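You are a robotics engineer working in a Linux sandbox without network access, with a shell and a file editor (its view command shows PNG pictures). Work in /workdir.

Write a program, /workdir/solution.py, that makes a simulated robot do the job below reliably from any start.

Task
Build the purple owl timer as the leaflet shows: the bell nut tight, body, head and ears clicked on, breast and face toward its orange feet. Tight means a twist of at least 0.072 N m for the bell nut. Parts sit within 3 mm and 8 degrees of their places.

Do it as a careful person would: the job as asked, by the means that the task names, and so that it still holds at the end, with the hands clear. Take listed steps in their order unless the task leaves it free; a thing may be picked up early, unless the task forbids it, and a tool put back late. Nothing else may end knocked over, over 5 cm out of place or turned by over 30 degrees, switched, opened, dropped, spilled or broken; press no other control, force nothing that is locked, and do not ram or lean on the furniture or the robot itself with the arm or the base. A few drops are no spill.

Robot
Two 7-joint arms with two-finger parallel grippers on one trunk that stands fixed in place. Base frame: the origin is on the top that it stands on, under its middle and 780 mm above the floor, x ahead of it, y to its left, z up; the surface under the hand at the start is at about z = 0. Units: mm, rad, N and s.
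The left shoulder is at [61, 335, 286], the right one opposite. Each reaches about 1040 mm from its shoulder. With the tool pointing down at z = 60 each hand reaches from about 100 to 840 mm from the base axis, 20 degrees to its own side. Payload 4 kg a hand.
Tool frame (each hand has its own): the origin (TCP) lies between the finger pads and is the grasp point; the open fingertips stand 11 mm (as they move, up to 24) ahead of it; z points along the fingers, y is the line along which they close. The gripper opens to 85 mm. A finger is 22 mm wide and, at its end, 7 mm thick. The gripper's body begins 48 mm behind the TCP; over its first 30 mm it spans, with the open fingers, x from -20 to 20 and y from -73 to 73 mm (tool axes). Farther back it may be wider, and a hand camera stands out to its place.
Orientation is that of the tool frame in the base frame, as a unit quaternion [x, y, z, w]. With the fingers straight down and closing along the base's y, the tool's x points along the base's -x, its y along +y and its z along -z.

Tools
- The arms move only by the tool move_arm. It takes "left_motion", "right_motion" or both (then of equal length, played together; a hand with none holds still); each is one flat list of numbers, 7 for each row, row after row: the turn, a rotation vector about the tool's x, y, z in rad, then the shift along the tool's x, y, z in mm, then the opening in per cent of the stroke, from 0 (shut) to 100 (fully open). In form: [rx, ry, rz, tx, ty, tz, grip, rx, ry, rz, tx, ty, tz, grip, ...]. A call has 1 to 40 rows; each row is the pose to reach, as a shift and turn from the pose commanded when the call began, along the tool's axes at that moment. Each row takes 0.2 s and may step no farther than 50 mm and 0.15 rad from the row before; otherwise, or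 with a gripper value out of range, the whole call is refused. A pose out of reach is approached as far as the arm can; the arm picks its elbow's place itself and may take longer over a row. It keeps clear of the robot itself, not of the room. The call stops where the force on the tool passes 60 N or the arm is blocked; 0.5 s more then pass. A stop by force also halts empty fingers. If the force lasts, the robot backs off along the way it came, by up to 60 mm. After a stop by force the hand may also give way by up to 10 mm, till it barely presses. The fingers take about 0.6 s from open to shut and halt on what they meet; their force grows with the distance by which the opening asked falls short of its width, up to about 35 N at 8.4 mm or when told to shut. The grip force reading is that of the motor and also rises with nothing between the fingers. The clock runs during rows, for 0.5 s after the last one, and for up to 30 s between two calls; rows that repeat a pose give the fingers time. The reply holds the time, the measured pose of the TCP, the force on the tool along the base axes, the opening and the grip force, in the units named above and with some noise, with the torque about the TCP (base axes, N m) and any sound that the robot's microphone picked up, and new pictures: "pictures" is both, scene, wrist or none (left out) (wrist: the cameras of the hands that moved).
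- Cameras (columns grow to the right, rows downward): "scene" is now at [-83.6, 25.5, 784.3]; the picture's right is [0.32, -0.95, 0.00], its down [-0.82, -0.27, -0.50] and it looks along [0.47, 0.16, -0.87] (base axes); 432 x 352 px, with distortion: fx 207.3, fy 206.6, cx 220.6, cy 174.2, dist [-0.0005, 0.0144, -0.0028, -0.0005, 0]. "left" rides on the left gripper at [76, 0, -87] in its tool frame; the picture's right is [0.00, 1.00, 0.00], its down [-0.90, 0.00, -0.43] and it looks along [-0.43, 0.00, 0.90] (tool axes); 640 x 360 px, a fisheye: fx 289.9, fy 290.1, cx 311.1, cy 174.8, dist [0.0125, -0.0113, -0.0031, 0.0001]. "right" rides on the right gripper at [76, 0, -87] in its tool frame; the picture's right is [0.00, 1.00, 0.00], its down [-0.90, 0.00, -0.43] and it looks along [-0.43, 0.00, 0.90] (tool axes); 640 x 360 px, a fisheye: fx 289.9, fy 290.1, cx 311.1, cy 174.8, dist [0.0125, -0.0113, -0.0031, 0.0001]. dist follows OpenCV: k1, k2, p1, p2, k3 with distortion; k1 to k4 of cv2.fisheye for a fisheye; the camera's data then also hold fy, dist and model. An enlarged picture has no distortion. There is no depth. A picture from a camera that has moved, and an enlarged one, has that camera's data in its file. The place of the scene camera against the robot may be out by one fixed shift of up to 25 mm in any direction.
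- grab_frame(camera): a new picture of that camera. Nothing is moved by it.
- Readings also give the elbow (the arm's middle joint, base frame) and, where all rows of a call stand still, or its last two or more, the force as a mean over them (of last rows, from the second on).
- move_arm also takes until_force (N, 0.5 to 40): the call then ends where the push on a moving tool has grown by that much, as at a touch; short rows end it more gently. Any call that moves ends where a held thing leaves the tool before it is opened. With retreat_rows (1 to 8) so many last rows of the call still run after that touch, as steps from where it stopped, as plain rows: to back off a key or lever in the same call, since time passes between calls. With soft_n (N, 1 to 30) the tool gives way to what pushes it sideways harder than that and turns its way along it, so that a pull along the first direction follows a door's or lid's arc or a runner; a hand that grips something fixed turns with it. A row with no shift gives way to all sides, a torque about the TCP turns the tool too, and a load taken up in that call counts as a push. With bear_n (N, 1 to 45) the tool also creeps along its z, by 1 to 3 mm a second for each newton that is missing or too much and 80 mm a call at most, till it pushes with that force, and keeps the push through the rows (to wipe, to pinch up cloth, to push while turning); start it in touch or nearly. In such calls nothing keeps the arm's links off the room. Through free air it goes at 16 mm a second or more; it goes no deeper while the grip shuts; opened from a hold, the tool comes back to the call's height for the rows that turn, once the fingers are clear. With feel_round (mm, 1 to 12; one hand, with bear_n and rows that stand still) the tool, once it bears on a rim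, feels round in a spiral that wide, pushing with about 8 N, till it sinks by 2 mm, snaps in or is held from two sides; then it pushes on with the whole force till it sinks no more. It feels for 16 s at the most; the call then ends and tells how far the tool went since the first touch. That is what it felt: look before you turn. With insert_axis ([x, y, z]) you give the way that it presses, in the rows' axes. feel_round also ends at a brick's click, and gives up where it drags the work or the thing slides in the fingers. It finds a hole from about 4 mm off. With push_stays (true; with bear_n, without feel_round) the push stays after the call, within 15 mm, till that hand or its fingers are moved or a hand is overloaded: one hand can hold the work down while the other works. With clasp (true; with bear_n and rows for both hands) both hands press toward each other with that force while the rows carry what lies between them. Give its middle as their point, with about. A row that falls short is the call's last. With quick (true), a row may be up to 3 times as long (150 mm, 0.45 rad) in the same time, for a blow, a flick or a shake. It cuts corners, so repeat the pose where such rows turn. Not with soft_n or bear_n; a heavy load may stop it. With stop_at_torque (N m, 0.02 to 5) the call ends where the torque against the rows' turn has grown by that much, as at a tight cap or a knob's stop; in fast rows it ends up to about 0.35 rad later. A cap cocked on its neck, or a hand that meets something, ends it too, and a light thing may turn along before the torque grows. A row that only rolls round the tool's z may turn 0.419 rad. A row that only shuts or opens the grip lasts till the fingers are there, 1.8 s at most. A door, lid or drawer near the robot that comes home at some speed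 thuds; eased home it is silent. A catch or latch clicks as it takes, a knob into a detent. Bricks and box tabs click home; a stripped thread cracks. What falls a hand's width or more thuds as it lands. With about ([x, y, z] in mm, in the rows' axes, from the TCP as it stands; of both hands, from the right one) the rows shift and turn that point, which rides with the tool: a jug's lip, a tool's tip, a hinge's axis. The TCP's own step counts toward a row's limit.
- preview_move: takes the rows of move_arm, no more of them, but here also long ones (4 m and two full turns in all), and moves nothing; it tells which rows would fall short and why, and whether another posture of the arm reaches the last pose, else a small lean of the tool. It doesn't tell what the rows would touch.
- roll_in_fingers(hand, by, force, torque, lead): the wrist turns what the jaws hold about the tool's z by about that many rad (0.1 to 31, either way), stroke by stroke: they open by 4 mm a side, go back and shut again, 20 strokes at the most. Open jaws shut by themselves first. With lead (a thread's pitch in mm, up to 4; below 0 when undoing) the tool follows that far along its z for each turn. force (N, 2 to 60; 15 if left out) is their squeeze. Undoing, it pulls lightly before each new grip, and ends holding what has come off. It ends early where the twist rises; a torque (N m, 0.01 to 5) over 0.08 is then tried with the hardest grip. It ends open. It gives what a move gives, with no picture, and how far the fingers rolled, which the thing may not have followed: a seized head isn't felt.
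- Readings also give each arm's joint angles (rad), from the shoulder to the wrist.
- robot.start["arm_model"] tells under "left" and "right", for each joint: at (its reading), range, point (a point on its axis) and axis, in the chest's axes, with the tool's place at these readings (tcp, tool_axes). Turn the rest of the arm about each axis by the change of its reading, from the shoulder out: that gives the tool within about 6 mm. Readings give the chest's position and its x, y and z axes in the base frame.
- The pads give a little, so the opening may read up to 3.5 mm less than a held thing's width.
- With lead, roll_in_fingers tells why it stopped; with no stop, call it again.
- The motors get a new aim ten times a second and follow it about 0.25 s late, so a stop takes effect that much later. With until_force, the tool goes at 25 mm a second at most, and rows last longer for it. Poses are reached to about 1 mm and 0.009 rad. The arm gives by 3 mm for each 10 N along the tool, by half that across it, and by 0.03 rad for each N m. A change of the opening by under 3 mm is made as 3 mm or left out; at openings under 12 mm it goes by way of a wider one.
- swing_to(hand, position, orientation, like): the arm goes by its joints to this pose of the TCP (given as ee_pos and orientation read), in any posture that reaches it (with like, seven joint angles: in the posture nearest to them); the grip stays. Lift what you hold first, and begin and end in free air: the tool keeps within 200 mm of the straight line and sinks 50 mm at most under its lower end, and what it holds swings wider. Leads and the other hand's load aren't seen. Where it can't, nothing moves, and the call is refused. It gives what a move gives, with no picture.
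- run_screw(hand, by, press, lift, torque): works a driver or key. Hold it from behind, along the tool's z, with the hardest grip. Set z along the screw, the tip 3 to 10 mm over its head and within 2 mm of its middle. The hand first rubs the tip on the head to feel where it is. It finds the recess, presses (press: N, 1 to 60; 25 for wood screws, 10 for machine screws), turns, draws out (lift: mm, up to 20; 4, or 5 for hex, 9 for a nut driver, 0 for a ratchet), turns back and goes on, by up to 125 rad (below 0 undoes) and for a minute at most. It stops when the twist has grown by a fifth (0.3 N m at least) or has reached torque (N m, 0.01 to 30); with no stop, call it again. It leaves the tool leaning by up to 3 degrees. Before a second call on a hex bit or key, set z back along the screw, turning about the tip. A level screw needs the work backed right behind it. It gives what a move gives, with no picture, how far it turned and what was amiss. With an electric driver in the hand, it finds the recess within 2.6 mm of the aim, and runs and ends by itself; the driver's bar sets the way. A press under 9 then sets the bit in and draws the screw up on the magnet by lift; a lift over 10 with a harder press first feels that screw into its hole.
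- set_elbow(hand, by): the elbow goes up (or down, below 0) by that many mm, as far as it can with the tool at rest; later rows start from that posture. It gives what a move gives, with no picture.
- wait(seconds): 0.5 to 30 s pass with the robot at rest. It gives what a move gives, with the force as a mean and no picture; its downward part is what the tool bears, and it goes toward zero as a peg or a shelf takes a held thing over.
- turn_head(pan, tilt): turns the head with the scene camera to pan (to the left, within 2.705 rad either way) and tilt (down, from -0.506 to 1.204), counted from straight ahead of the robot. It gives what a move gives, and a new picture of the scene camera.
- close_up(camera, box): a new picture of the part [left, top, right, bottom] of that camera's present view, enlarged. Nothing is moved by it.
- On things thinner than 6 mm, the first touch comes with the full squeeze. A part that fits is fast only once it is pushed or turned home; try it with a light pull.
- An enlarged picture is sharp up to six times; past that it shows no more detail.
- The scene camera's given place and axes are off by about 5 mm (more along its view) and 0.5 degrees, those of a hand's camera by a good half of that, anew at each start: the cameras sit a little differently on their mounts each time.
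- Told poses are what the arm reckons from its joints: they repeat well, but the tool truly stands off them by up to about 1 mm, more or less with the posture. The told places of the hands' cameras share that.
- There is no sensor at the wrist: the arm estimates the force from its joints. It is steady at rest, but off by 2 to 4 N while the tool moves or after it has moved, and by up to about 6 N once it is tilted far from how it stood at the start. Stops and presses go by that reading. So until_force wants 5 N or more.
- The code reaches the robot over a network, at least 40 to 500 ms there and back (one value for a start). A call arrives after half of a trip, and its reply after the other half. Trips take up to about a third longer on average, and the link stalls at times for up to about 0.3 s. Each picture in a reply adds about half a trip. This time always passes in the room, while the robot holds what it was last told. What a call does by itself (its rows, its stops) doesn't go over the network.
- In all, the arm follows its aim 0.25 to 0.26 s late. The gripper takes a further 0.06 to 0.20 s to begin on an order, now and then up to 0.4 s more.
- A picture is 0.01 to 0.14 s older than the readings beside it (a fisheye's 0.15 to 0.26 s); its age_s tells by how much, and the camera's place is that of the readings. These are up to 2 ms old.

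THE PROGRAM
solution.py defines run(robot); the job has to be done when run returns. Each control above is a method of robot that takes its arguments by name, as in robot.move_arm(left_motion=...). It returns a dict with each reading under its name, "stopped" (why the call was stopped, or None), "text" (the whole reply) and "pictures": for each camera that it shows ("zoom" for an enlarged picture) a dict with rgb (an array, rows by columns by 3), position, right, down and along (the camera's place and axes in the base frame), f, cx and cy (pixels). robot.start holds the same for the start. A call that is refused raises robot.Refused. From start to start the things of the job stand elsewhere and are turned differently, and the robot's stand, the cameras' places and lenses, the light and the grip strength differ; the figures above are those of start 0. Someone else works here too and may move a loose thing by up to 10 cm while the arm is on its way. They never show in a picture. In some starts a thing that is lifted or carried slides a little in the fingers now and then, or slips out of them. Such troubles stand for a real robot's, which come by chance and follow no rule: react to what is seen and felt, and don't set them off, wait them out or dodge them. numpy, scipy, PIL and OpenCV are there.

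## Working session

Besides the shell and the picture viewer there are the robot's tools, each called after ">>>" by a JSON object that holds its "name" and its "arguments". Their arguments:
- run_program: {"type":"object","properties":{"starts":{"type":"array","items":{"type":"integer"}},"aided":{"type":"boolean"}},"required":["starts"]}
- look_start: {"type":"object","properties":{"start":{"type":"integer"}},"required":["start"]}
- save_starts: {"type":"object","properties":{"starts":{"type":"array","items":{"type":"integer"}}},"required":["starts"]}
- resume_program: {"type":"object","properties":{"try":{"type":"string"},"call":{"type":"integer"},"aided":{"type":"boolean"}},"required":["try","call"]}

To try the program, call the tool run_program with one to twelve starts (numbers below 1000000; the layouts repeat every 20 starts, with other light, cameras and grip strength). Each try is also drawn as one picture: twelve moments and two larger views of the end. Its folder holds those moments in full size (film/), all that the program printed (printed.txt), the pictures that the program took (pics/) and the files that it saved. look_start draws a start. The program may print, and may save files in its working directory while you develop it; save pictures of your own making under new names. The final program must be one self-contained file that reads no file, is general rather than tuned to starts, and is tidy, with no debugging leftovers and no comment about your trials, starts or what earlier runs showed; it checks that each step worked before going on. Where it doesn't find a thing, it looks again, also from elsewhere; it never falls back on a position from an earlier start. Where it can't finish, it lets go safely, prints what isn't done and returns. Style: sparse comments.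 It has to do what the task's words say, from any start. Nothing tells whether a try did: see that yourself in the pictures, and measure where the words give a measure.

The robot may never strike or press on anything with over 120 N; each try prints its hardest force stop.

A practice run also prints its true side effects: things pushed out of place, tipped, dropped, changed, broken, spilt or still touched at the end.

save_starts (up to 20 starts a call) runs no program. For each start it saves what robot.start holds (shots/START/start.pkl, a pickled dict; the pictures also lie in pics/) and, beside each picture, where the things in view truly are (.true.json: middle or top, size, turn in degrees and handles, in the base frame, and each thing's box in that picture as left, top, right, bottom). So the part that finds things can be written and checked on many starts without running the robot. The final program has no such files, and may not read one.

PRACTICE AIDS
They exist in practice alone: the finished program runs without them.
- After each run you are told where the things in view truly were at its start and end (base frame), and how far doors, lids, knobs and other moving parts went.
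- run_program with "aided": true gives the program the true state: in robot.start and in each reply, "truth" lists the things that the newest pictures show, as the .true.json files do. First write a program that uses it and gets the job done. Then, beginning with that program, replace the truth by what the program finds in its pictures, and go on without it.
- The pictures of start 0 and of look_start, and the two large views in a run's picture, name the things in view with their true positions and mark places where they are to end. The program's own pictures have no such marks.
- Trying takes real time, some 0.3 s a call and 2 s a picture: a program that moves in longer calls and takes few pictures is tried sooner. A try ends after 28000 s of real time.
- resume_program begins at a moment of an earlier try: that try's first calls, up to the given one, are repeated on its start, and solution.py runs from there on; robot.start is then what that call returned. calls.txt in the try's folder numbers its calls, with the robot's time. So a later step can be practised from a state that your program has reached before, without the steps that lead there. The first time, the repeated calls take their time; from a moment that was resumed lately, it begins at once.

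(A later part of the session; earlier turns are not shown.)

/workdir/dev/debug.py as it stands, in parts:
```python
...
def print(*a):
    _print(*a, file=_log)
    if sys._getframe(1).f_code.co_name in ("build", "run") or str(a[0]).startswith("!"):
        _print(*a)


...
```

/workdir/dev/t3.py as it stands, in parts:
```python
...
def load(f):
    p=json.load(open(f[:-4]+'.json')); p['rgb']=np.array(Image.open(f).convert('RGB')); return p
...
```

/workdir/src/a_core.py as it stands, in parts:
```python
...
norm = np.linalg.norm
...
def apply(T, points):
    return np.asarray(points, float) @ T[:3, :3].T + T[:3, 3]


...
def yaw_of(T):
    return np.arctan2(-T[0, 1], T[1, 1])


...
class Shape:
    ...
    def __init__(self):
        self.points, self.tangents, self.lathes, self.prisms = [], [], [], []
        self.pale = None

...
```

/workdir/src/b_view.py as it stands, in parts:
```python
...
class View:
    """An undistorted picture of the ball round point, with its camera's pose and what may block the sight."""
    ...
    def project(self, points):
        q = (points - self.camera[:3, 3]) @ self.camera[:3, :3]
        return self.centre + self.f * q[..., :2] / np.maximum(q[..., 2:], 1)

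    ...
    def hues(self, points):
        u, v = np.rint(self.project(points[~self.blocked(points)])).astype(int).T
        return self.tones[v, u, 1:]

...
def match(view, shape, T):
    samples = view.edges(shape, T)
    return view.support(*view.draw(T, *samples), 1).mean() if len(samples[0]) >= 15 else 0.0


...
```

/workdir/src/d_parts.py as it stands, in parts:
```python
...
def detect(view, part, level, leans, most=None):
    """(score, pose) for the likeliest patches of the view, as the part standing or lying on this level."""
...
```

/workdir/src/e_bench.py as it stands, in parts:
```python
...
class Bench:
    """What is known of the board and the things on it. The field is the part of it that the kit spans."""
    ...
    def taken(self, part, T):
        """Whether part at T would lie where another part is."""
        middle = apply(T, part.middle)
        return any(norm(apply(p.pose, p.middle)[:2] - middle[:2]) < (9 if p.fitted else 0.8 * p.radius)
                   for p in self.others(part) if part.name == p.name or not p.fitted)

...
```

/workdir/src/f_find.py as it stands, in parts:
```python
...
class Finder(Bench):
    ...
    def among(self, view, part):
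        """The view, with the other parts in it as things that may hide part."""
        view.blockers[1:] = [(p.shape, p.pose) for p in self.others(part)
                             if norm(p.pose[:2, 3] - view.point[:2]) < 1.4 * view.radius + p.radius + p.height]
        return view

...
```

>>> {"name": "run_program", "arguments": {"starts": [41,42,48,52,54,59,63,70,77,81], "aided": true}}

```text
start 41: the program ran to its end; ended at 107 s after 48 calls; force stops 0; side effects: none; picture: runs/018_start41/film.png
truly, at the start (base frame, mm): gold gear middle [195.0, 322.0, 43.0], turned -90.0 degrees; white gear middle [195.0, 377.0, 43.0], turned -90.0 degrees; red gear middle [195.0, 432.0, 43.0], turned -90.0 degrees; spring barrel middle [205.0, 112.0, 43.0], turned -90.0 degrees; gear bridge middle [216.0, 27.0, 42.0], turned -90.0 degrees; timer bell middle [275.0, 347.0, 41.0], turned -90.0 degrees; owl wing middle [385.0, 7.0, 59.0], turned -90.0 degrees; owl wing middle [385.0, 67.0, 59.0], turned -90.0 degrees; bell nut middle [275.0, 427.0, 42.0], turned -90.0 degrees; owl body middle [375.0, 397.0, 66.0], turned -90.0 degrees; owl head middle [376.0, 276.0, 58.0], turned -90.0 degrees; ear tuft middle [305.0, 57.0, 46.0], turned -90.0 degrees; ear tuft middle [305.0, 5.0, 46.0], turned -90.0 degrees; salt spout flap middle [471.0, -121.0, 137.0], turned to -0.0 degrees (shut 0.0, open 55.0); timer base middle [339.0, 162.0, 66.0], turned -90.0 degrees; salt canister middle [486.0, -118.0, 68.0], turned -43.0 degrees
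truly, at the end (base frame, mm): gold gear middle [195.0, 322.0, 43.0], turned -90.0 degrees; white gear middle [195.0, 377.0, 43.0], turned -90.0 degrees; red gear middle [195.0, 432.0, 43.0], turned -90.0 degrees; spring barrel middle [205.0, 112.0, 43.0], turned -90.0 degrees; gear bridge middle [216.0, 27.0, 42.0], turned -90.0 degrees; timer bell middle [275.0, 347.0, 41.0], turned -90.0 degrees; owl wing middle [385.0, 7.0, 59.0], turned -90.0 degrees; owl wing middle [385.0, 67.0, 59.0], turned -90.0 degrees; bell nut middle [275.0, 427.0, 42.0], turned -90.0 degrees; owl body middle [375.0, 397.0, 66.0], turned -90.0 degrees; owl head middle [376.0, 276.0, 58.0], turned -90.0 degrees; ear tuft middle [305.0, 57.0, 46.0], turned -90.0 degrees; ear tuft middle [305.0, 5.0, 46.0], turned -90.0 degrees; pepper mill head middle [508.0, -390.0, 160.0], turned to 0.0 degrees (shut 0.0, open 360.0); salt spout flap middle [471.0, -121.0, 137.0], turned to -0.0 degrees (shut 0.0, open 55.0); tub lid middle [406.0, -194.0, 52.0], turned -104.0 degrees
truly, parts that move: salt spout flap turns from 0 (shut) to 55 (open) degrees: -0 at the start, -0 to -0 on the way, -0 at the end; pepper mill head turns from 0 (shut) to 360 (open) degrees: 0 at the start, 0 to 0 on the way, 0 at the end
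Stopped: survey saved
Not fitted: white gear, red gear, gold gear, spring barrel, bridge, bell, bell nut, body, wing, wing, head, ear, ear
cpu 35.109348914

start 42: the program ran to its end; ended at 105 s after 48 calls; force stops 0; side effects: none; picture: runs/018_start42/film.png
truly, at the start (base frame, mm): gold gear middle [195.0, 222.0, 43.0], turned -90.0 degrees; white gear middle [195.0, 277.0, 43.0], turned -90.0 degrees; red gear middle [195.0, 332.0, 43.0], turned -90.0 degrees; spring barrel middle [205.0, 12.0, 43.0], turned -90.0 degrees; gear bridge middle [215.0, -73.0, 42.0], turned -90.0 degrees; timer bell middle [275.0, 247.0, 41.0], turned -90.0 degrees; owl wing middle [385.0, -93.0, 59.0], turned -90.0 degrees; owl wing middle [385.0, -33.0, 59.0], turned -90.0 degrees; bell nut middle [275.0, 327.0, 42.0], turned -90.0 degrees; owl body middle [375.0, 297.0, 66.0], turned -90.0 degrees; owl head middle [376.0, 176.0, 58.0], turned -90.0 degrees; ear tuft middle [305.0, -43.0, 46.0], turned -90.0 degrees; ear tuft middle [305.0, -95.0, 46.0], turned -90.0 degrees; salt spout flap middle [471.0, -221.0, 137.0], turned to -0.0 degrees (shut 0.0, open 55.0); salt canister middle [486.0, -218.0, 68.0], turned -43.0 degrees; tub lid middle [406.0, -294.0, 52.0], turned -104.0 degrees
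truly, at the end (base frame, mm): gold gear middle [195.0, 222.0, 43.0], turned -90.0 degrees; white gear middle [195.0, 277.0, 43.0], turned -90.0 degrees; red gear middle [195.0, 332.0, 43.0], turned -90.0 degrees; spring barrel middle [205.0, 12.0, 43.0], turned -90.0 degrees; gear bridge middle [215.0, -73.0, 42.0], turned -90.0 degrees; timer bell middle [275.0, 247.0, 41.0], turned -90.0 degrees; owl wing middle [385.0, -93.0, 59.0], turned -90.0 degrees; owl wing middle [385.0, -33.0, 59.0], turned -90.0 degrees; bell nut middle [275.0, 327.0, 42.0], turned -90.0 degrees; owl body middle [375.0, 297.0, 66.0], turned -90.0 degrees; owl head middle [376.0, 176.0, 58.0], turned -90.0 degrees; ear tuft middle [305.0, -43.0, 46.0], turned -90.0 degrees; ear tuft middle [305.0, -95.0, 46.0], turned -90.0 degrees; salt spout flap middle [471.0, -221.0, 137.0], turned to -0.0 degrees (shut 0.0, open 55.0); pepper mill head middle [508.0, -490.0, 160.0], turned to 0.0 degrees (shut 0.0, open 360.0); tub lid middle [406.0, -294.0, 52.0], turned -104.0 degrees
truly, parts that move: salt spout flap turns from 0 (shut) to 55 (open) degrees: -0 at the start, -0 to -0 on the way, -0 at the end; pepper mill head turns from 0 (shut) to 360 (open) degrees: 0 at the start, 0 to 0 on the way, 0 at the end
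Stopped: survey saved
Not fitted: white gear, red gear, gold gear, spring barrel, bridge, bell, bell nut, body, wing, wing, head, ear, ear
cpu 34.48537612

start 48: the program ran to its end; ended at 104 s after 48 calls; force stops 0; side effects: none; picture: runs/018_start48/film.png
truly, at the start (base frame, mm): gold gear middle [245.0, 272.0, 43.0], turned -90.0 degrees; white gear middle [245.0, 327.0, 43.0], turned -90.0 degrees; red gear middle [245.0, 382.0, 43.0], turned -90.0 degrees; spring barrel middle [255.0, 62.0, 43.0], turned -90.0 degrees; gear bridge middle [266.0, -24.0, 42.0], turned -90.0 degrees; timer bell middle [325.0, 297.0, 41.0], turned -90.0 degrees; owl wing middle [435.0, -43.0, 59.0], turned -90.0 degrees; owl wing middle [435.0, 17.0, 59.0], turned -90.0 degrees; bell nut middle [325.0, 377.0, 42.0], turned -90.0 degrees; owl body middle [425.0, 347.0, 66.0], turned -90.0 degrees; owl head middle [426.0, 226.0, 58.0], turned -90.0 degrees; ear tuft middle [355.0, 7.0, 46.0], turned -90.0 degrees; ear tuft middle [355.0, -45.0, 46.0], turned -90.0 degrees; salt spout flap middle [521.0, -171.0, 137.0], turned to -0.0 degrees (shut 0.0, open 55.0); timer base middle [389.0, 112.0, 66.0], turned -90.0 degrees; measuring jug middle [346.0, -184.0, 53.0], turned -65.0 degrees
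truly, at the end (base frame, mm): gold gear middle [245.0, 272.0, 43.0], turned -90.0 degrees; white gear middle [245.0, 327.0, 43.0], turned -90.0 degrees; red gear middle [245.0, 382.0, 43.0], turned -90.0 degrees; spring barrel middle [255.0, 62.0, 43.0], turned -90.0 degrees; gear bridge middle [266.0, -24.0, 42.0], turned -90.0 degrees; timer bell middle [325.0, 297.0, 41.0], turned -90.0 degrees; owl wing middle [435.0, -43.0, 59.0], turned -90.0 degrees; owl wing middle [435.0, 17.0, 59.0], turned -90.0 degrees; bell nut middle [325.0, 377.0, 42.0], turned -90.0 degrees; owl body middle [425.0, 347.0, 66.0], turned -90.0 degrees; owl head middle [426.0, 226.0, 58.0], turned -90.0 degrees; ear tuft middle [355.0, 7.0, 46.0], turned -90.0 degrees; ear tuft middle [355.0, -45.0, 46.0], turned -90.0 degrees; salt spout flap middle [521.0, -171.0, 137.0], turned to -0.0 degrees (shut 0.0, open 55.0); pepper mill head middle [558.0, -440.0, 160.0], turned to 0.0 degrees (shut 0.0, open 360.0); tub lid middle [456.0, -244.0, 52.0], turned -104.0 degrees
truly, parts that move: salt spout flap turns from 0 (shut) to 55 (open) degrees: -0 at the start, -0 to -0 on the way, -0 at the end; pepper mill head turns from 0 (shut) to 360 (open) degrees: 0 at the start, 0 to 0 on the way, 0 at the end
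Stopped: survey saved
Not fitted: white gear, red gear, gold gear, spring barrel, bridge, bell, bell nut, body, wing, wing, head, ear, ear
cpu 33.358852654

start 52: the program ran to its end; ended at 109 s after 48 calls; force stops 0; side effects: none; picture: runs/018_start52/film.png
truly, at the start (base frame, mm): gold gear middle [245.0, 272.0, 43.0], turned -90.0 degrees; white gear middle [245.0, 327.0, 43.0], turned -90.0 degrees; red gear middle [245.0, 382.0, 43.0], turned -90.0 degrees; spring barrel middle [255.0, 62.0, 43.0], turned -90.0 degrees; gear bridge middle [266.0, -24.0, 42.0], turned -90.0 degrees; timer bell middle [325.0, 297.0, 41.0], turned -90.0 degrees; owl wing middle [435.0, -43.0, 59.0], turned -90.0 degrees; owl wing middle [435.0, 17.0, 59.0], turned -90.0 degrees; bell nut middle [325.0, 377.0, 42.0], turned -90.0 degrees; owl body middle [425.0, 347.0, 66.0], turned -90.0 degrees; owl head middle [426.0, 226.0, 58.0], turned -90.0 degrees; ear tuft middle [355.0, 7.0, 46.0], turned -90.0 degrees; ear tuft middle [355.0, -45.0, 46.0], turned -90.0 degrees; salt spout flap middle [521.0, -171.0, 137.0], turned to -0.0 degrees (shut 0.0, open 55.0); timer base middle [389.0, 112.0, 66.0], turned -90.0 degrees; measuring jug middle [346.0, -184.0, 53.0], turned -65.0 degrees
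truly, at the end (base frame, mm): gold gear middle [245.0, 272.0, 43.0], turned -90.0 degrees; white gear middle [245.0, 327.0, 43.0], turned -90.0 degrees; red gear middle [245.0, 382.0, 43.0], turned -90.0 degrees; spring barrel middle [255.0, 62.0, 43.0], turned -90.0 degrees; gear bridge middle [266.0, -24.0, 42.0], turned -90.0 degrees; timer bell middle [325.0, 297.0, 41.0], turned -90.0 degrees; owl wing middle [435.0, -43.0, 59.0], turned -90.0 degrees; owl wing middle [435.0, 17.0, 59.0], turned -90.0 degrees; bell nut middle [325.0, 377.0, 42.0], turned -90.0 degrees; owl body middle [425.0, 347.0, 66.0], turned -90.0 degrees; owl head middle [426.0, 226.0, 58.0], turned -90.0 degrees; ear tuft middle [355.0, 7.0, 46.0], turned -90.0 degrees; ear tuft middle [355.0, -45.0, 46.0], turned -90.0 degrees; salt spout flap middle [521.0, -171.0, 137.0], turned to -0.0 degrees (shut 0.0, open 55.0); pepper mill head middle [558.0, -440.0, 160.0], turned to 0.0 degrees (shut 0.0, open 360.0); tub lid middle [456.0, -244.0, 52.0], turned -104.0 degrees
truly, parts that move: salt spout flap turns from 0 (shut) to 55 (open) degrees: -0 at the start, -0 to -0 on the way, -0 at the end; pepper mill head turns from 0 (shut) to 360 (open) degrees: 0 at the start, 0 to 0 on the way, 0 at the end
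Stopped: survey saved
Not fitted: white gear, red gear, gold gear, spring barrel, bridge, bell, bell nut, body, wing, wing, head, ear, ear
cpu 33.715533849

start 54: the program ran to its end; ended at 105 s after 48 calls; force stops 0; side effects: none; picture: runs/018_start54/film.png
truly, at the start (base frame, mm): gold gear middle [245.0, 322.0, 43.0], turned -90.0 degrees; white gear middle [245.0, 377.0, 43.0], turned -90.0 degrees; red gear middle [245.0, 432.0, 43.0], turned -90.0 degrees; spring barrel middle [255.0, 112.0, 43.0], turned -90.0 degrees; gear bridge middle [266.0, 26.0, 42.0], turned -90.0 degrees; timer bell middle [325.0, 347.0, 41.0], turned -90.0 degrees; owl wing middle [435.0, 7.0, 59.0], turned -90.0 degrees; owl wing middle [435.0, 67.0, 59.0], turned -90.0 degrees; bell nut middle [325.0, 427.0, 42.0], turned -90.0 degrees; owl body middle [425.0, 397.0, 66.0], turned -90.0 degrees; owl head middle [426.0, 276.0, 58.0], turned -90.0 degrees; ear tuft middle [355.0, 57.0, 46.0], turned -90.0 degrees; ear tuft middle [355.0, 5.0, 46.0], turned -90.0 degrees; salt spout flap middle [521.0, -121.0, 137.0], turned to -0.0 degrees (shut 0.0, open 55.0); measuring jug middle [346.0, -134.0, 53.0], turned -65.0 degrees; salt canister middle [536.0, -118.0, 68.0], turned -43.0 degrees
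truly, at the end (base frame, mm): gold gear middle [245.0, 322.0, 43.0], turned -90.0 degrees; white gear middle [245.0, 377.0, 43.0], turned -90.0 degrees; red gear middle [245.0, 432.0, 43.0], turned -90.0 degrees; spring barrel middle [255.0, 112.0, 43.0], turned -90.0 degrees; gear bridge middle [266.0, 26.0, 42.0], turned -90.0 degrees; timer bell middle [325.0, 347.0, 41.0], turned -90.0 degrees; owl wing middle [435.0, 7.0, 59.0], turned -90.0 degrees; owl wing middle [435.0, 67.0, 59.0], turned -90.0 degrees; bell nut middle [325.0, 427.0, 42.0], turned -90.0 degrees; owl body middle [425.0, 397.0, 66.0], turned -90.0 degrees; owl head middle [426.0, 276.0, 58.0], turned -90.0 degrees; ear tuft middle [355.0, 57.0, 46.0], turned -90.0 degrees; ear tuft middle [355.0, 5.0, 46.0], turned -90.0 degrees; pepper mill head middle [558.0, -390.0, 160.0], turned to 0.0 degrees (shut 0.0, open 360.0); salt spout flap middle [521.0, -121.0, 137.0], turned to -0.0 degrees (shut 0.0, open 55.0); tub lid middle [456.0, -194.0, 52.0], turned -104.0 degrees
truly, parts that move: salt spout flap turns from 0 (shut) to 55 (open) degrees: -0 at the start, -0 to -0 on the way, -0 at the end; pepper mill head turns from 0 (shut) to 360 (open) degrees: 0 at the start, 0 to 0 on the way, 0 at the end
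Stopped: survey saved
Not fitted: white gear, red gear, gold gear, spring barrel, bridge, bell, bell nut, body, wing, wing, head, ear, ear
cpu 36.317612739

start 59: the program ran to its end; ended at 121 s after 48 calls; force stops 0; side effects: none; picture: runs/018_start59/film.png
truly, at the start (base frame, mm): gold gear middle [195.0, 272.0, 43.0], turned -90.0 degrees; white gear middle [195.0, 327.0, 43.0], turned -90.0 degrees; red gear middle [195.0, 382.0, 43.0], turned -90.0 degrees; spring barrel middle [205.0, 62.0, 43.0], turned -90.0 degrees; gear bridge middle [216.0, -23.0, 42.0], turned -90.0 degrees; timer bell middle [275.0, 297.0, 41.0], turned -90.0 degrees; owl wing middle [385.0, -43.0, 59.0], turned -90.0 degrees; owl wing middle [385.0, 17.0, 59.0], turned -90.0 degrees; bell nut middle [275.0, 377.0, 42.0], turned -90.0 degrees; owl body middle [375.0, 347.0, 66.0], turned -90.0 degrees; owl head middle [376.0, 226.0, 58.0], turned -90.0 degrees; ear tuft middle [305.0, 7.0, 46.0], turned -90.0 degrees; ear tuft middle [305.0, -45.0, 46.0], turned -90.0 degrees; salt spout flap middle [471.0, -171.0, 137.0], turned to -0.0 degrees (shut 0.0, open 55.0); timer base middle [339.0, 112.0, 66.0], turned -90.0 degrees; owl leaflet middle [560.0, 160.0, 133.0], turned -91.0 degrees
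truly, at the end (base frame, mm): gold gear middle [195.0, 272.0, 43.0], turned -90.0 degrees; white gear middle [195.0, 327.0, 43.0], turned -90.0 degrees; red gear middle [195.0, 382.0, 43.0], turned -90.0 degrees; spring barrel middle [205.0, 62.0, 43.0], turned -90.0 degrees; gear bridge middle [216.0, -23.0, 42.0], turned -90.0 degrees; timer bell middle [275.0, 297.0, 41.0], turned -90.0 degrees; owl wing middle [385.0, -43.0, 59.0], turned -90.0 degrees; owl wing middle [385.0, 17.0, 59.0], turned -90.0 degrees; bell nut middle [275.0, 377.0, 42.0], turned -90.0 degrees; owl body middle [375.0, 347.0, 66.0], turned -90.0 degrees; owl head middle [376.0, 226.0, 58.0], turned -90.0 degrees; ear tuft middle [305.0, 7.0, 46.0], turned -90.0 degrees; ear tuft middle [305.0, -45.0, 46.0], turned -90.0 degrees; salt spout flap middle [471.0, -171.0, 137.0], turned to -0.0 degrees (shut 0.0, open 55.0); pepper mill head middle [508.0, -440.0, 160.0], turned to 0.0 degrees (shut 0.0, open 360.0); tub lid middle [406.0, -244.0, 52.0], turned -104.0 degrees
truly, parts that move: salt spout flap turns from 0 (shut) to 55 (open) degrees: -0 at the start, -0 to -0 on the way, -0 at the end; pepper mill head turns from 0 (shut) to 360 (open) degrees: 0 at the start, 0 to 0 on the way, 0 at the end
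Stopped: survey saved
Not fitted: white gear, red gear, gold gear, spring barrel, bridge, bell, bell nut, body, wing, wing, head, ear, ear
cpu 39.484943725

start 63: the program ran to its end; ended at 130 s after 48 calls; force stops 0; side effects: none; picture: runs/018_start63/film.png
truly, at the start (base frame, mm): gold gear middle [245.0, 222.0, 43.0], turned -90.0 degrees; white gear middle [245.0, 277.0, 43.0], turned -90.0 degrees; red gear middle [245.0, 332.0, 43.0], turned -90.0 degrees; spring barrel middle [255.0, 12.0, 43.0], turned -90.0 degrees; gear bridge middle [265.0, -74.0, 42.0], turned -90.0 degrees; timer bell middle [325.0, 247.0, 41.0], turned -90.0 degrees; owl wing middle [435.0, -93.0, 59.0], turned -90.0 degrees; owl wing middle [435.0, -33.0, 59.0], turned -90.0 degrees; bell nut middle [325.0, 327.0, 42.0], turned -90.0 degrees; owl body middle [425.0, 297.0, 66.0], turned -90.0 degrees; owl head middle [426.0, 176.0, 58.0], turned -90.0 degrees; ear tuft middle [355.0, -43.0, 46.0], turned -90.0 degrees; ear tuft middle [355.0, -95.0, 46.0], turned -90.0 degrees; salt spout flap middle [521.0, -221.0, 137.0], turned to -0.0 degrees (shut 0.0, open 55.0); timer base middle [389.0, 62.0, 66.0], turned -90.0 degrees; salt canister middle [536.0, -218.0, 68.0], turned -43.0 degrees
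truly, at the end (base frame, mm): gold gear middle [245.0, 222.0, 43.0], turned -90.0 degrees; white gear middle [245.0, 277.0, 43.0], turned -90.0 degrees; red gear middle [245.0, 332.0, 43.0], turned -90.0 degrees; spring barrel middle [255.0, 12.0, 43.0], turned -90.0 degrees; gear bridge middle [265.0, -74.0, 42.0], turned -90.0 degrees; timer bell middle [325.0, 247.0, 41.0], turned -90.0 degrees; owl wing middle [435.0, -93.0, 59.0], turned -90.0 degrees; owl wing middle [435.0, -33.0, 59.0], turned -90.0 degrees; bell nut middle [325.0, 327.0, 42.0], turned -90.0 degrees; owl body middle [425.0, 297.0, 66.0], turned -90.0 degrees; owl head middle [426.0, 176.0, 58.0], turned -90.0 degrees; ear tuft middle [355.0, -43.0, 46.0], turned -90.0 degrees; ear tuft middle [355.0, -95.0, 46.0], turned -90.0 degrees; salt spout flap middle [521.0, -221.0, 137.0], turned to -0.0 degrees (shut 0.0, open 55.0); tub lid middle [456.0, -294.0, 52.0], turned -104.0 degrees; measuring jug middle [346.0, -234.0, 53.0], turned -65.0 degrees
truly, parts that move: salt spout flap turns from 0 (shut) to 55 (open) degrees: -0 at the start, -0 to -0 on the way, -0 at the end
Stopped: survey saved
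Not fitted: white gear, red gear, gold gear, spring barrel, bridge, bell, bell nut, body, wing, wing, head, ear, ear
cpu 38.597107988

start 70: the program ran to its end; ended at 109 s after 48 calls; force stops 0; side effects: none; picture: runs/018_start70/film.png
truly, at the start (base frame, mm): gold gear middle [195.0, 222.0, 43.0], turned -90.0 degrees; white gear middle [195.0, 277.0, 43.0], turned -90.0 degrees; red gear middle [195.0, 332.0, 43.0], turned -90.0 degrees; spring barrel middle [205.0, 12.0, 43.0], turned -90.0 degrees; gear bridge middle [215.0, -73.0, 42.0], turned -90.0 degrees; timer bell middle [275.0, 247.0, 41.0], turned -90.0 degrees; owl wing middle [385.0, -93.0, 59.0], turned -90.0 degrees; owl wing middle [385.0, -33.0, 59.0], turned -90.0 degrees; bell nut middle [275.0, 327.0, 42.0], turned -90.0 degrees; owl body middle [375.0, 297.0, 66.0], turned -90.0 degrees; owl head middle [376.0, 176.0, 58.0], turned -90.0 degrees; ear tuft middle [305.0, -43.0, 46.0], turned -90.0 degrees; ear tuft middle [305.0, -95.0, 46.0], turned -90.0 degrees; salt spout flap middle [471.0, -221.0, 137.0], turned to -0.0 degrees (shut 0.0, open 55.0); salt canister middle [486.0, -218.0, 68.0], turned -43.0 degrees; tub lid middle [406.0, -294.0, 52.0], turned -104.0 degrees
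truly, at the end (base frame, mm): gold gear middle [195.0, 222.0, 43.0], turned -90.0 degrees; white gear middle [195.0, 277.0, 43.0], turned -90.0 degrees; red gear middle [195.0, 332.0, 43.0], turned -90.0 degrees; spring barrel middle [205.0, 12.0, 43.0], turned -90.0 degrees; gear bridge middle [215.0, -73.0, 42.0], turned -90.0 degrees; timer bell middle [275.0, 247.0, 41.0], turned -90.0 degrees; owl wing middle [385.0, -93.0, 59.0], turned -90.0 degrees; owl wing middle [385.0, -33.0, 59.0], turned -90.0 degrees; bell nut middle [275.0, 327.0, 42.0], turned -90.0 degrees; owl body middle [375.0, 297.0, 66.0], turned -90.0 degrees; owl head middle [376.0, 176.0, 58.0], turned -90.0 degrees; ear tuft middle [305.0, -43.0, 46.0], turned -90.0 degrees; ear tuft middle [305.0, -95.0, 46.0], turned -90.0 degrees; salt spout flap middle [471.0, -221.0, 137.0], turned to -0.0 degrees (shut 0.0, open 55.0); pepper mill head middle [508.0, -490.0, 160.0], turned to 0.0 degrees (shut 0.0, open 360.0); tub lid middle [406.0, -294.0, 52.0], turned -104.0 degrees
truly, parts that move: salt spout flap turns from 0 (shut) to 55 (open) degrees: -0 at the start, -0 to -0 on the way, -0 at the end; pepper mill head turns from 0 (shut) to 360 (open) degrees: 0 at the start, 0 to 0 on the way, 0 at the end
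Stopped: survey saved
Not fitted: white gear, red gear, gold gear, spring barrel, bridge, bell, bell nut, body, wing, wing, head, ear, ear
cpu 35.070132464

start 77: the program ran to its end; ended at 125 s after 48 calls; force stops 0; side effects: none; picture: runs/018_start77/film.png
truly, at the start (base frame, mm): gold gear middle [195.0, 222.0, 43.0], turned -90.0 degrees; white gear middle [195.0, 277.0, 43.0], turned -90.0 degrees; red gear middle [195.0, 332.0, 43.0], turned -90.0 degrees; spring barrel middle [205.0, 12.0, 43.0], turned -90.0 degrees; gear bridge middle [215.0, -73.0, 42.0], turned -90.0 degrees; timer bell middle [275.0, 247.0, 41.0], turned -90.0 degrees; owl wing middle [385.0, -93.0, 59.0], turned -90.0 degrees; owl wing middle [385.0, -33.0, 59.0], turned -90.0 degrees; bell nut middle [275.0, 327.0, 42.0], turned -90.0 degrees; owl body middle [375.0, 297.0, 66.0], turned -90.0 degrees; owl head middle [376.0, 176.0, 58.0], turned -90.0 degrees; ear tuft middle [305.0, -43.0, 46.0], turned -90.0 degrees; ear tuft middle [305.0, -95.0, 46.0], turned -90.0 degrees; salt spout flap middle [471.0, -221.0, 137.0], turned to -0.0 degrees (shut 0.0, open 55.0); salt canister middle [486.0, -218.0, 68.0], turned -43.0 degrees; tub lid middle [406.0, -294.0, 52.0], turned -104.0 degrees
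truly, at the end (base frame, mm): gold gear middle [195.0, 222.0, 43.0], turned -90.0 degrees; white gear middle [195.0, 277.0, 43.0], turned -90.0 degrees; red gear middle [195.0, 332.0, 43.0], turned -90.0 degrees; spring barrel middle [205.0, 12.0, 43.0], turned -90.0 degrees; gear bridge middle [215.0, -73.0, 42.0], turned -90.0 degrees; timer bell middle [275.0, 247.0, 41.0], turned -90.0 degrees; owl wing middle [385.0, -93.0, 59.0], turned -90.0 degrees; owl wing middle [385.0, -33.0, 59.0], turned -90.0 degrees; bell nut middle [275.0, 327.0, 42.0], turned -90.0 degrees; owl body middle [375.0, 297.0, 66.0], turned -90.0 degrees; owl head middle [376.0, 176.0, 58.0], turned -90.0 degrees; ear tuft middle [305.0, -43.0, 46.0], turned -90.0 degrees; ear tuft middle [305.0, -95.0, 46.0], turned -90.0 degrees; salt spout flap middle [471.0, -221.0, 137.0], turned to -0.0 degrees (shut 0.0, open 55.0); pepper mill head middle [508.0, -490.0, 160.0], turned to 0.0 degrees (shut 0.0, open 360.0); tub lid middle [406.0, -294.0, 52.0], turned -104.0 degrees
truly, parts that move: salt spout flap turns from 0 (shut) to 55 (open) degrees: -0 at the start, -0 to -0 on the way, -0 at the end; pepper mill head turns from 0 (shut) to 360 (open) degrees: 0 at the start, 0 to 0 on the way, 0 at the end
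Stopped: survey saved
Not fitted: white gear, red gear, gold gear, spring barrel, bridge, bell, bell nut, body, wing, wing, head, ear, ear
cpu 33.864348199

start 81: the program ran to its end; ended at 122 s after 48 calls; force stops 0; side effects: none; picture: runs/018_start81/film.png
truly, at the start (base frame, mm): gold gear middle [195.0, 322.0, 43.0], turned -90.0 degrees; white gear middle [195.0, 377.0, 43.0], turned -90.0 degrees; red gear middle [195.0, 432.0, 43.0], turned -90.0 degrees; spring barrel middle [205.0, 112.0, 43.0], turned -90.0 degrees; gear bridge middle [216.0, 27.0, 42.0], turned -90.0 degrees; timer bell middle [275.0, 347.0, 41.0], turned -90.0 degrees; owl wing middle [385.0, 7.0, 59.0], turned -90.0 degrees; owl wing middle [385.0, 67.0, 59.0], turned -90.0 degrees; bell nut middle [275.0, 427.0, 42.0], turned -90.0 degrees; owl body middle [375.0, 397.0, 66.0], turned -90.0 degrees; owl head middle [376.0, 276.0, 58.0], turned -90.0 degrees; ear tuft middle [305.0, 57.0, 46.0], turned -90.0 degrees; ear tuft middle [305.0, 5.0, 46.0], turned -90.0 degrees; salt spout flap middle [471.0, -121.0, 137.0], turned to -0.0 degrees (shut 0.0, open 55.0); salt canister middle [486.0, -118.0, 68.0], turned -43.0 degrees; timer base middle [339.0, 162.0, 66.0], turned -90.0 degrees
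truly, at the end (base frame, mm): gold gear middle [195.0, 322.0, 43.0], turned -90.0 degrees; white gear middle [195.0, 377.0, 43.0], turned -90.0 degrees; red gear middle [195.0, 432.0, 43.0], turned -90.0 degrees; spring barrel middle [205.0, 112.0, 43.0], turned -90.0 degrees; gear bridge middle [216.0, 27.0, 42.0], turned -90.0 degrees; timer bell middle [275.0, 347.0, 41.0], turned -90.0 degrees; owl wing middle [385.0, 7.0, 59.0], turned -90.0 degrees; owl wing middle [385.0, 67.0, 59.0], turned -90.0 degrees; bell nut middle [275.0, 427.0, 42.0], turned -90.0 degrees; owl body middle [375.0, 397.0, 66.0], turned -90.0 degrees; owl head middle [376.0, 276.0, 58.0], turned -90.0 degrees; ear tuft middle [305.0, 57.0, 46.0], turned -90.0 degrees; ear tuft middle [305.0, 5.0, 46.0], turned -90.0 degrees; pepper mill head middle [508.0, -390.0, 160.0], turned to 0.0 degrees (shut 0.0, open 360.0); salt spout flap middle [471.0, -121.0, 137.0], turned to -0.0 degrees (shut 0.0, open 55.0); tub lid middle [406.0, -194.0, 52.0], turned -104.0 degrees
truly, parts that move: salt spout flap turns from 0 (shut) to 55 (open) degrees: -0 at the start, -0 to -0 on the way, -0 at the end; pepper mill head turns from 0 (shut) to 360 (open) degrees: 0 at the start, 0 to 0 on the way, 0 at the end
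Stopped: survey saved
Not fitted: white gear, red gear, gold gear, spring barrel, bridge, bell, bell nut, body, wing, wing, head, ear, ear
cpu 38.107628861
```

```bash
cd /workdir; grep -h "inspect base\|calibrate \(left\|right\)" runs/018_*/log.txt | cut -c1-130; cat > dev/t5.py <<'E'
import pickle,glob,time,sys
from multiprocessing import Pool
exec(''.join(open(f).read() for f in sorted(glob.glob('src/[a-f]_*.py'))))
np.set_printoptions(precision=2, suppress=True, linewidth=170)
NAMES = {"base": "timer base", "bridge": "gear bridge", "bell": "timer bell", "body": "owl body", "head": "owl head", "wing": "owl wing", "ear": "ear tuft"}
def one(f):
    out,truth,base=pickle.load(open(f,'rb'))
    views=[View(*o) for o in out]
    b=Finder.__new__(Finder); Bench.__init__(b); b.base.pose=base; b.board=base[2,3]
    rows=[]; t0=time.time()
    for part in sorted(b.parts[1:], key=lambda p: -p.size):
        seen=[(s,T,v) for v in views for s,T in detect(b.among(v,part),part,b.board,[0])]
        seen=[x for x in seen if not b.taken(part,x[1])]
        ts=[np.array(t['centre'][:2])-(10*(part.name=='bridge'),0) for t in truth if t['name']==NAMES.get(part.name,part.name)]
        good=[x for x in seen if min(norm(x[1][:2,3]-t) for t in ts)<13]
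        bad=[x for x in seen if min(norm(x[1][:2,3]-t) for t in ts)>=13]
        g=max(good,key=lambda x:x[0],default=None); w=max(bad,key=lambda x:x[0],default=None)
        def d(x):
            if x is None: return None
            s,T,v=x
            h=v.hues(apply(T, part.shape.cloud*(.75,.75,1)))
            return (round(s,2),round(match(v,part.shape,T),2),np.median(h,0),T[:2,3].round()-base[:2,3].round(),round(np.degrees(yaw_of(T))))
        rows.append((part.name,d(g),d(w)))
        part.pose=g[1] if g else None
    return rows,time.time()-t0
if __name__=='__main__':
    res=Pool(2).map(one,sys.argv[1:])
    print([round(t) for _,t in res])
    for k in range(13):
        rows=[r[k] for r,_ in res]
        print(rows[0][0].ljust(13),'true',' '.join('--' if g is None else f'{g[0]*100:.0f}' for _,g,_ in rows),'| edge',' '.join('--' if g is None else f'{g[1]*100:.0f}' for _,g,_ in rows),'| false',' '.join('--' if w is None else f'{w[0]*100:.0f}' for _,_,w in rows))
        hs=np.array([g[2] for _,g,_ in rows if g]); w=max((w for _,_,w in rows if w),key=lambda w:w[0],default=None)
        print('      hue',hs.min(0),hs.max(0),'worst false',w, [g[4] for _,g,_ in rows if g] if rows[0][0] in('body','head','bridge') else '')
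E
OMP_NUM_THREADS=1 python dev/t5.py runs/018_*/survey.pkl
```

```text
[34] calibrate left True [ 1.08 -0.51 -2.18] [-0.11  0.11 -0.09] (1.2s)
[40] inspect base True [345.1 162.3  36. ] yaw 0.4 lean 0.0 TRUE c [339.0, 162.0, 66.0] foot 36.0 yaw 0 tilt 0 (3.9s)
[34] calibrate left True [-1.4  -0.34  3.25] [ 0.06  0.1  -0.16] (1.1s)
[40] inspect base True [344.4  62.6  36.1] yaw 0.2 lean 0.0 TRUE c [339.0, 62.0, 66.0] foot 36.0 yaw 0 tilt 0 (4.0s)
[34] calibrate left True [ 0.74 -1.48 -2.86] [ 0.13 -0.13  0.03] (1.2s)
[40] inspect base True [395.5 111.9  35.9] yaw 0.1 lean 0.0 TRUE c [389.0, 112.0, 66.0] foot 36.0 yaw 0 tilt 0 (3.7s)
[34] calibrate left True [0.33 3.42 0.91] [0.03 0.03 0.11] (1.1s)
[40] inspect base True [394.4 112.3  36.7] yaw 0.3 lean 0.0 TRUE c [389.0, 112.0, 66.0] foot 36.0 yaw 0 tilt 0 (3.3s)
[34] calibrate left True [-0.34  2.19 -3.56] [ 0.16 -0.15 -0.27] (1.1s)
[40] inspect base True [395.9 162.2  37.2] yaw 0.4 lean 0.0 TRUE c [389.0, 162.0, 66.0] foot 36.0 yaw 0 tilt 0 (3.6s)
[34] calibrate left True [-2.76  0.17 -6.97] [-0.06  0.04 -0.05] (1.0s)
[40] inspect base True [345.2 111.3  35.4] yaw 0.3 lean 0.0 TRUE c [339.0, 112.0, 66.0] foot 36.0 yaw 0 tilt 0 (3.7s)
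[34] calibrate left True [ 1.45 -0.2  -7.52] [-0.17 -0.04 -0.25] (1.3s)
[40] inspect base True [394.   61.9  35.8] yaw 0.3 lean 0.0 TRUE c [389.0, 62.0, 66.0] foot 36.0 yaw 0 tilt 0 (4.1s)
[34] calibrate left True [-4.49 -1.32 -2.7 ] [-0.18 -0.21 -0.39] (1.2s)
[40] inspect base True [345.6  62.4  36.2] yaw 0.5 lean 0.0 TRUE c [339.0, 62.0, 66.0] foot 36.0 yaw 0 tilt 0 (3.9s)
[34] calibrate left True [ 1.81 -1.78 -2.43] [ 0.54  0.12 -0.04] (1.1s)
[40] inspect base True [345.1  62.1  35.7] yaw 0.4 lean 0.0 TRUE c [339.0, 62.0, 66.0] foot 36.0 yaw 0 tilt 0 (5.6s)
[34] calibrate left True [-1.68  0.6  -8.23] [ 0.02  0.41 -0.09] (1.1s)
[40] inspect base True [345.1 160.8  36.2] yaw 0.1 lean 0.0 TRUE c [339.0, 162.0, 66.0] foot 36.0 yaw 0 tilt 0 (3.6s)
Still running in the background as job /tmp/bash_jobs.1000/bec61d1567c9 (pid 4458).
```

```bash
tail -n 27 /tmp/bash_jobs.1000/bec61d1567c9/stdout; cat /tmp/bash_jobs.1000/bec61d1567c9/stderr
```

```text
[120, 150, 127, 123, 93, 116, 89, 127, 107, 109]
body          true 67 70 68 70 65 64 58 69 70 61 | edge 73 75 71 74 69 66 62 75 75 63 | false 27 30 27 28 29 28 26 27 28 27
      hue [ 0.22 -0.38] [ 0.33 -0.22] worst false (np.float64(0.3), np.float64(0.3), array([ 0.33, -0.49], dtype=float32), array([ 40., 105.]), 88) [0, 0, -180, -180, -1, 0, 0, 0, 0, 0]
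head          true 52 53 44 47 44 52 50 56 52 53 | edge 58 54 46 48 45 53 55 56 54 55 | false 26 21 12 14 13 36 17 36 18 28
      hue [ 0.2  -0.68] [ 0.41 -0.46] worst false (np.float64(0.36), np.float64(0.38), array([ 0.25, -0.34], dtype=float32), array([ 144., -104.]), -25) [0, -29, -177, -151, -149, 0, 1, 0, -29, 1]
bridge        true 57 62 59 57 60 55 53 63 59 60 | edge 63 63 61 57 62 56 57 64 61 62 | false 14 15 14 16 13 14 13 16 17 13
      hue [0.14 0.71] [0.28 0.82] worst false (np.float64(0.17), np.float64(0.2), array([0.52, 0.87], dtype=float32), array([-43.,  18.]), -47) [0, 0, 0, 0, 0, 1, 0, 0, 0, 0]
wing          true 49 52 53 56 53 50 51 55 50 52 | edge 56 53 54 56 55 52 55 57 51 55 | false 27 35 33 33 33 32 39 34 36 31
      hue [ 0.12 -0.26] [ 0.26 -0.1 ] worst false (np.float64(0.39), np.float64(0.55), array([0.16, 0.22], dtype=float32), array([-188.,  370.]), -160) 
wing          true 47 53 52 55 57 46 46 53 48 53 | edge 55 55 54 57 61 48 52 54 51 55 | false 27 35 33 33 33 32 39 34 36 31
      hue [ 0.12 -0.3 ] [ 0.26 -0.08] worst false (np.float64(0.39), np.float64(0.55), array([0.16, 0.22], dtype=float32), array([-188.,  370.]), -160) 
bell          true 61 72 69 72 68 66 69 73 68 65 | edge 63 73 69 72 68 67 70 73 68 65 | false 33 28 26 26 27 26 30 30 28 25
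      hue [-0.03 -0.05] [0.08 0.08] worst false (np.float64(0.33), np.float64(0.34), array([0.04, 0.15], dtype=float32), array([-138.,  -48.]), 0) 
spring barrel true 52 63 58 66 61 55 54 63 58 58 | edge 65 73 64 70 66 58 69 66 68 64 | false 27 35 29 32 27 39 29 37 29 28
      hue [-0.15 -0.22] [-0.02 -0.09] worst false (np.float64(0.39), np.float64(0.4), array([0.1 , 0.14], dtype=float32), array([-192.,  379.]), 0) 
ear           true 49 49 37 43 40 50 37 48 44 53 | edge 54 50 39 44 42 52 42 50 47 55 | false 31 30 23 25 29 30 25 29 32 34
      hue [0.46 0.63] [0.57 0.9 ] worst false (np.float64(0.34), np.float64(0.35), array([0.55, 0.86], dtype=float32), array([-45.,  10.]), 0) 
ear           true 47 44 34 42 40 42 36 46 42 52 | edge 53 45 35 43 41 43 41 48 45 53 | false 31 30 23 25 29 30 25 29 32 34
      hue [0.45 0.63] [0.57 0.9 ] worst false (np.float64(0.34), np.float64(0.35), array([0.55, 0.86], dtype=float32), array([-45.,  10.]), 0) 
gold gear     true 53 62 43 20 57 62 49 61 57 55 | edge 59 63 50 49 58 65 52 63 62 56 | false 41 46 50 56 51 53 38 46 44 43
      hue [0.03 0.19] [0.26 0.91] worst false (np.float64(0.56), np.float64(0.56), array([0.26, 0.73], dtype=float32), array([-116., -119.]), 0) 
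white gear    true 53 60 58 60 58 60 -- 60 56 62 | edge 61 63 61 63 62 62 -- 61 59 65 | false 45 31 28 30 41 36 35 37 26 37
      hue [-0.05 -0.04] [0.04 0.08] worst false (np.float64(0.45), np.float64(0.54), array([0.13, 0.5 ], dtype=float32), array([-113., -132.]), 0) 
bell nut      true 68 67 58 62 66 62 63 68 64 68 | edge 70 68 70 66 69 65 68 69 68 70 | false 26 24 27 22 24 31 31 24 26 22
      hue [0.09 0.7 ] [0.33 0.99] worst false (np.float64(0.31), np.float64(0.4), array([0.25, 0.41], dtype=float32), array([-129.,  -49.]), 0) 
red gear      true 60 61 52 53 63 61 64 64 63 63 | edge 67 68 66 66 65 66 66 66 66 66 | false 26 16 16 18 26 23 16 26 25 24
      hue [0.62 0.02] [0.94 0.19] worst false (np.float64(0.26), np.float64(0.27), array([0.61, 0.25], dtype=float32), array([  23., -329.]), 0) 
```

```bash
cd /workdir; cat > dev/t6.py <<'E'
import pickle,glob,time,sys
exec(''.join(open(f).read() for f in sorted(glob.glob('src/[a-f]_*.py'))))
rows=[]
for f in sys.argv[1:]:
    out,truth,base=pickle.load(open(f,'rb'))
    views=[View(*o) for o in out]
    col=[]
    for n in ('gold gear','white gear','bell nut','ear tuft','owl head'):
        c=np.array([t['centre'] for t in truth if t['name']==n][0])
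        v=min(views,key=lambda v:norm(v.point[:2]-c[:2]))
        u,w=v.project(c[None])[0]
        r=90 if 'head' in n else 40
        col.append(cv2.resize(cv2.getRectSubPix(v.rgb,(2*r,2*r),(u,w)),(160,160),interpolation=cv2.INTER_CUBIC))
    rows.append(np.vstack(col))
cv2.imwrite('/tmp/m.png',np.hstack(rows)[...,::-1])
E
python dev/t6.py runs/018_*/survey.pkl
```

```text
(no output)
```

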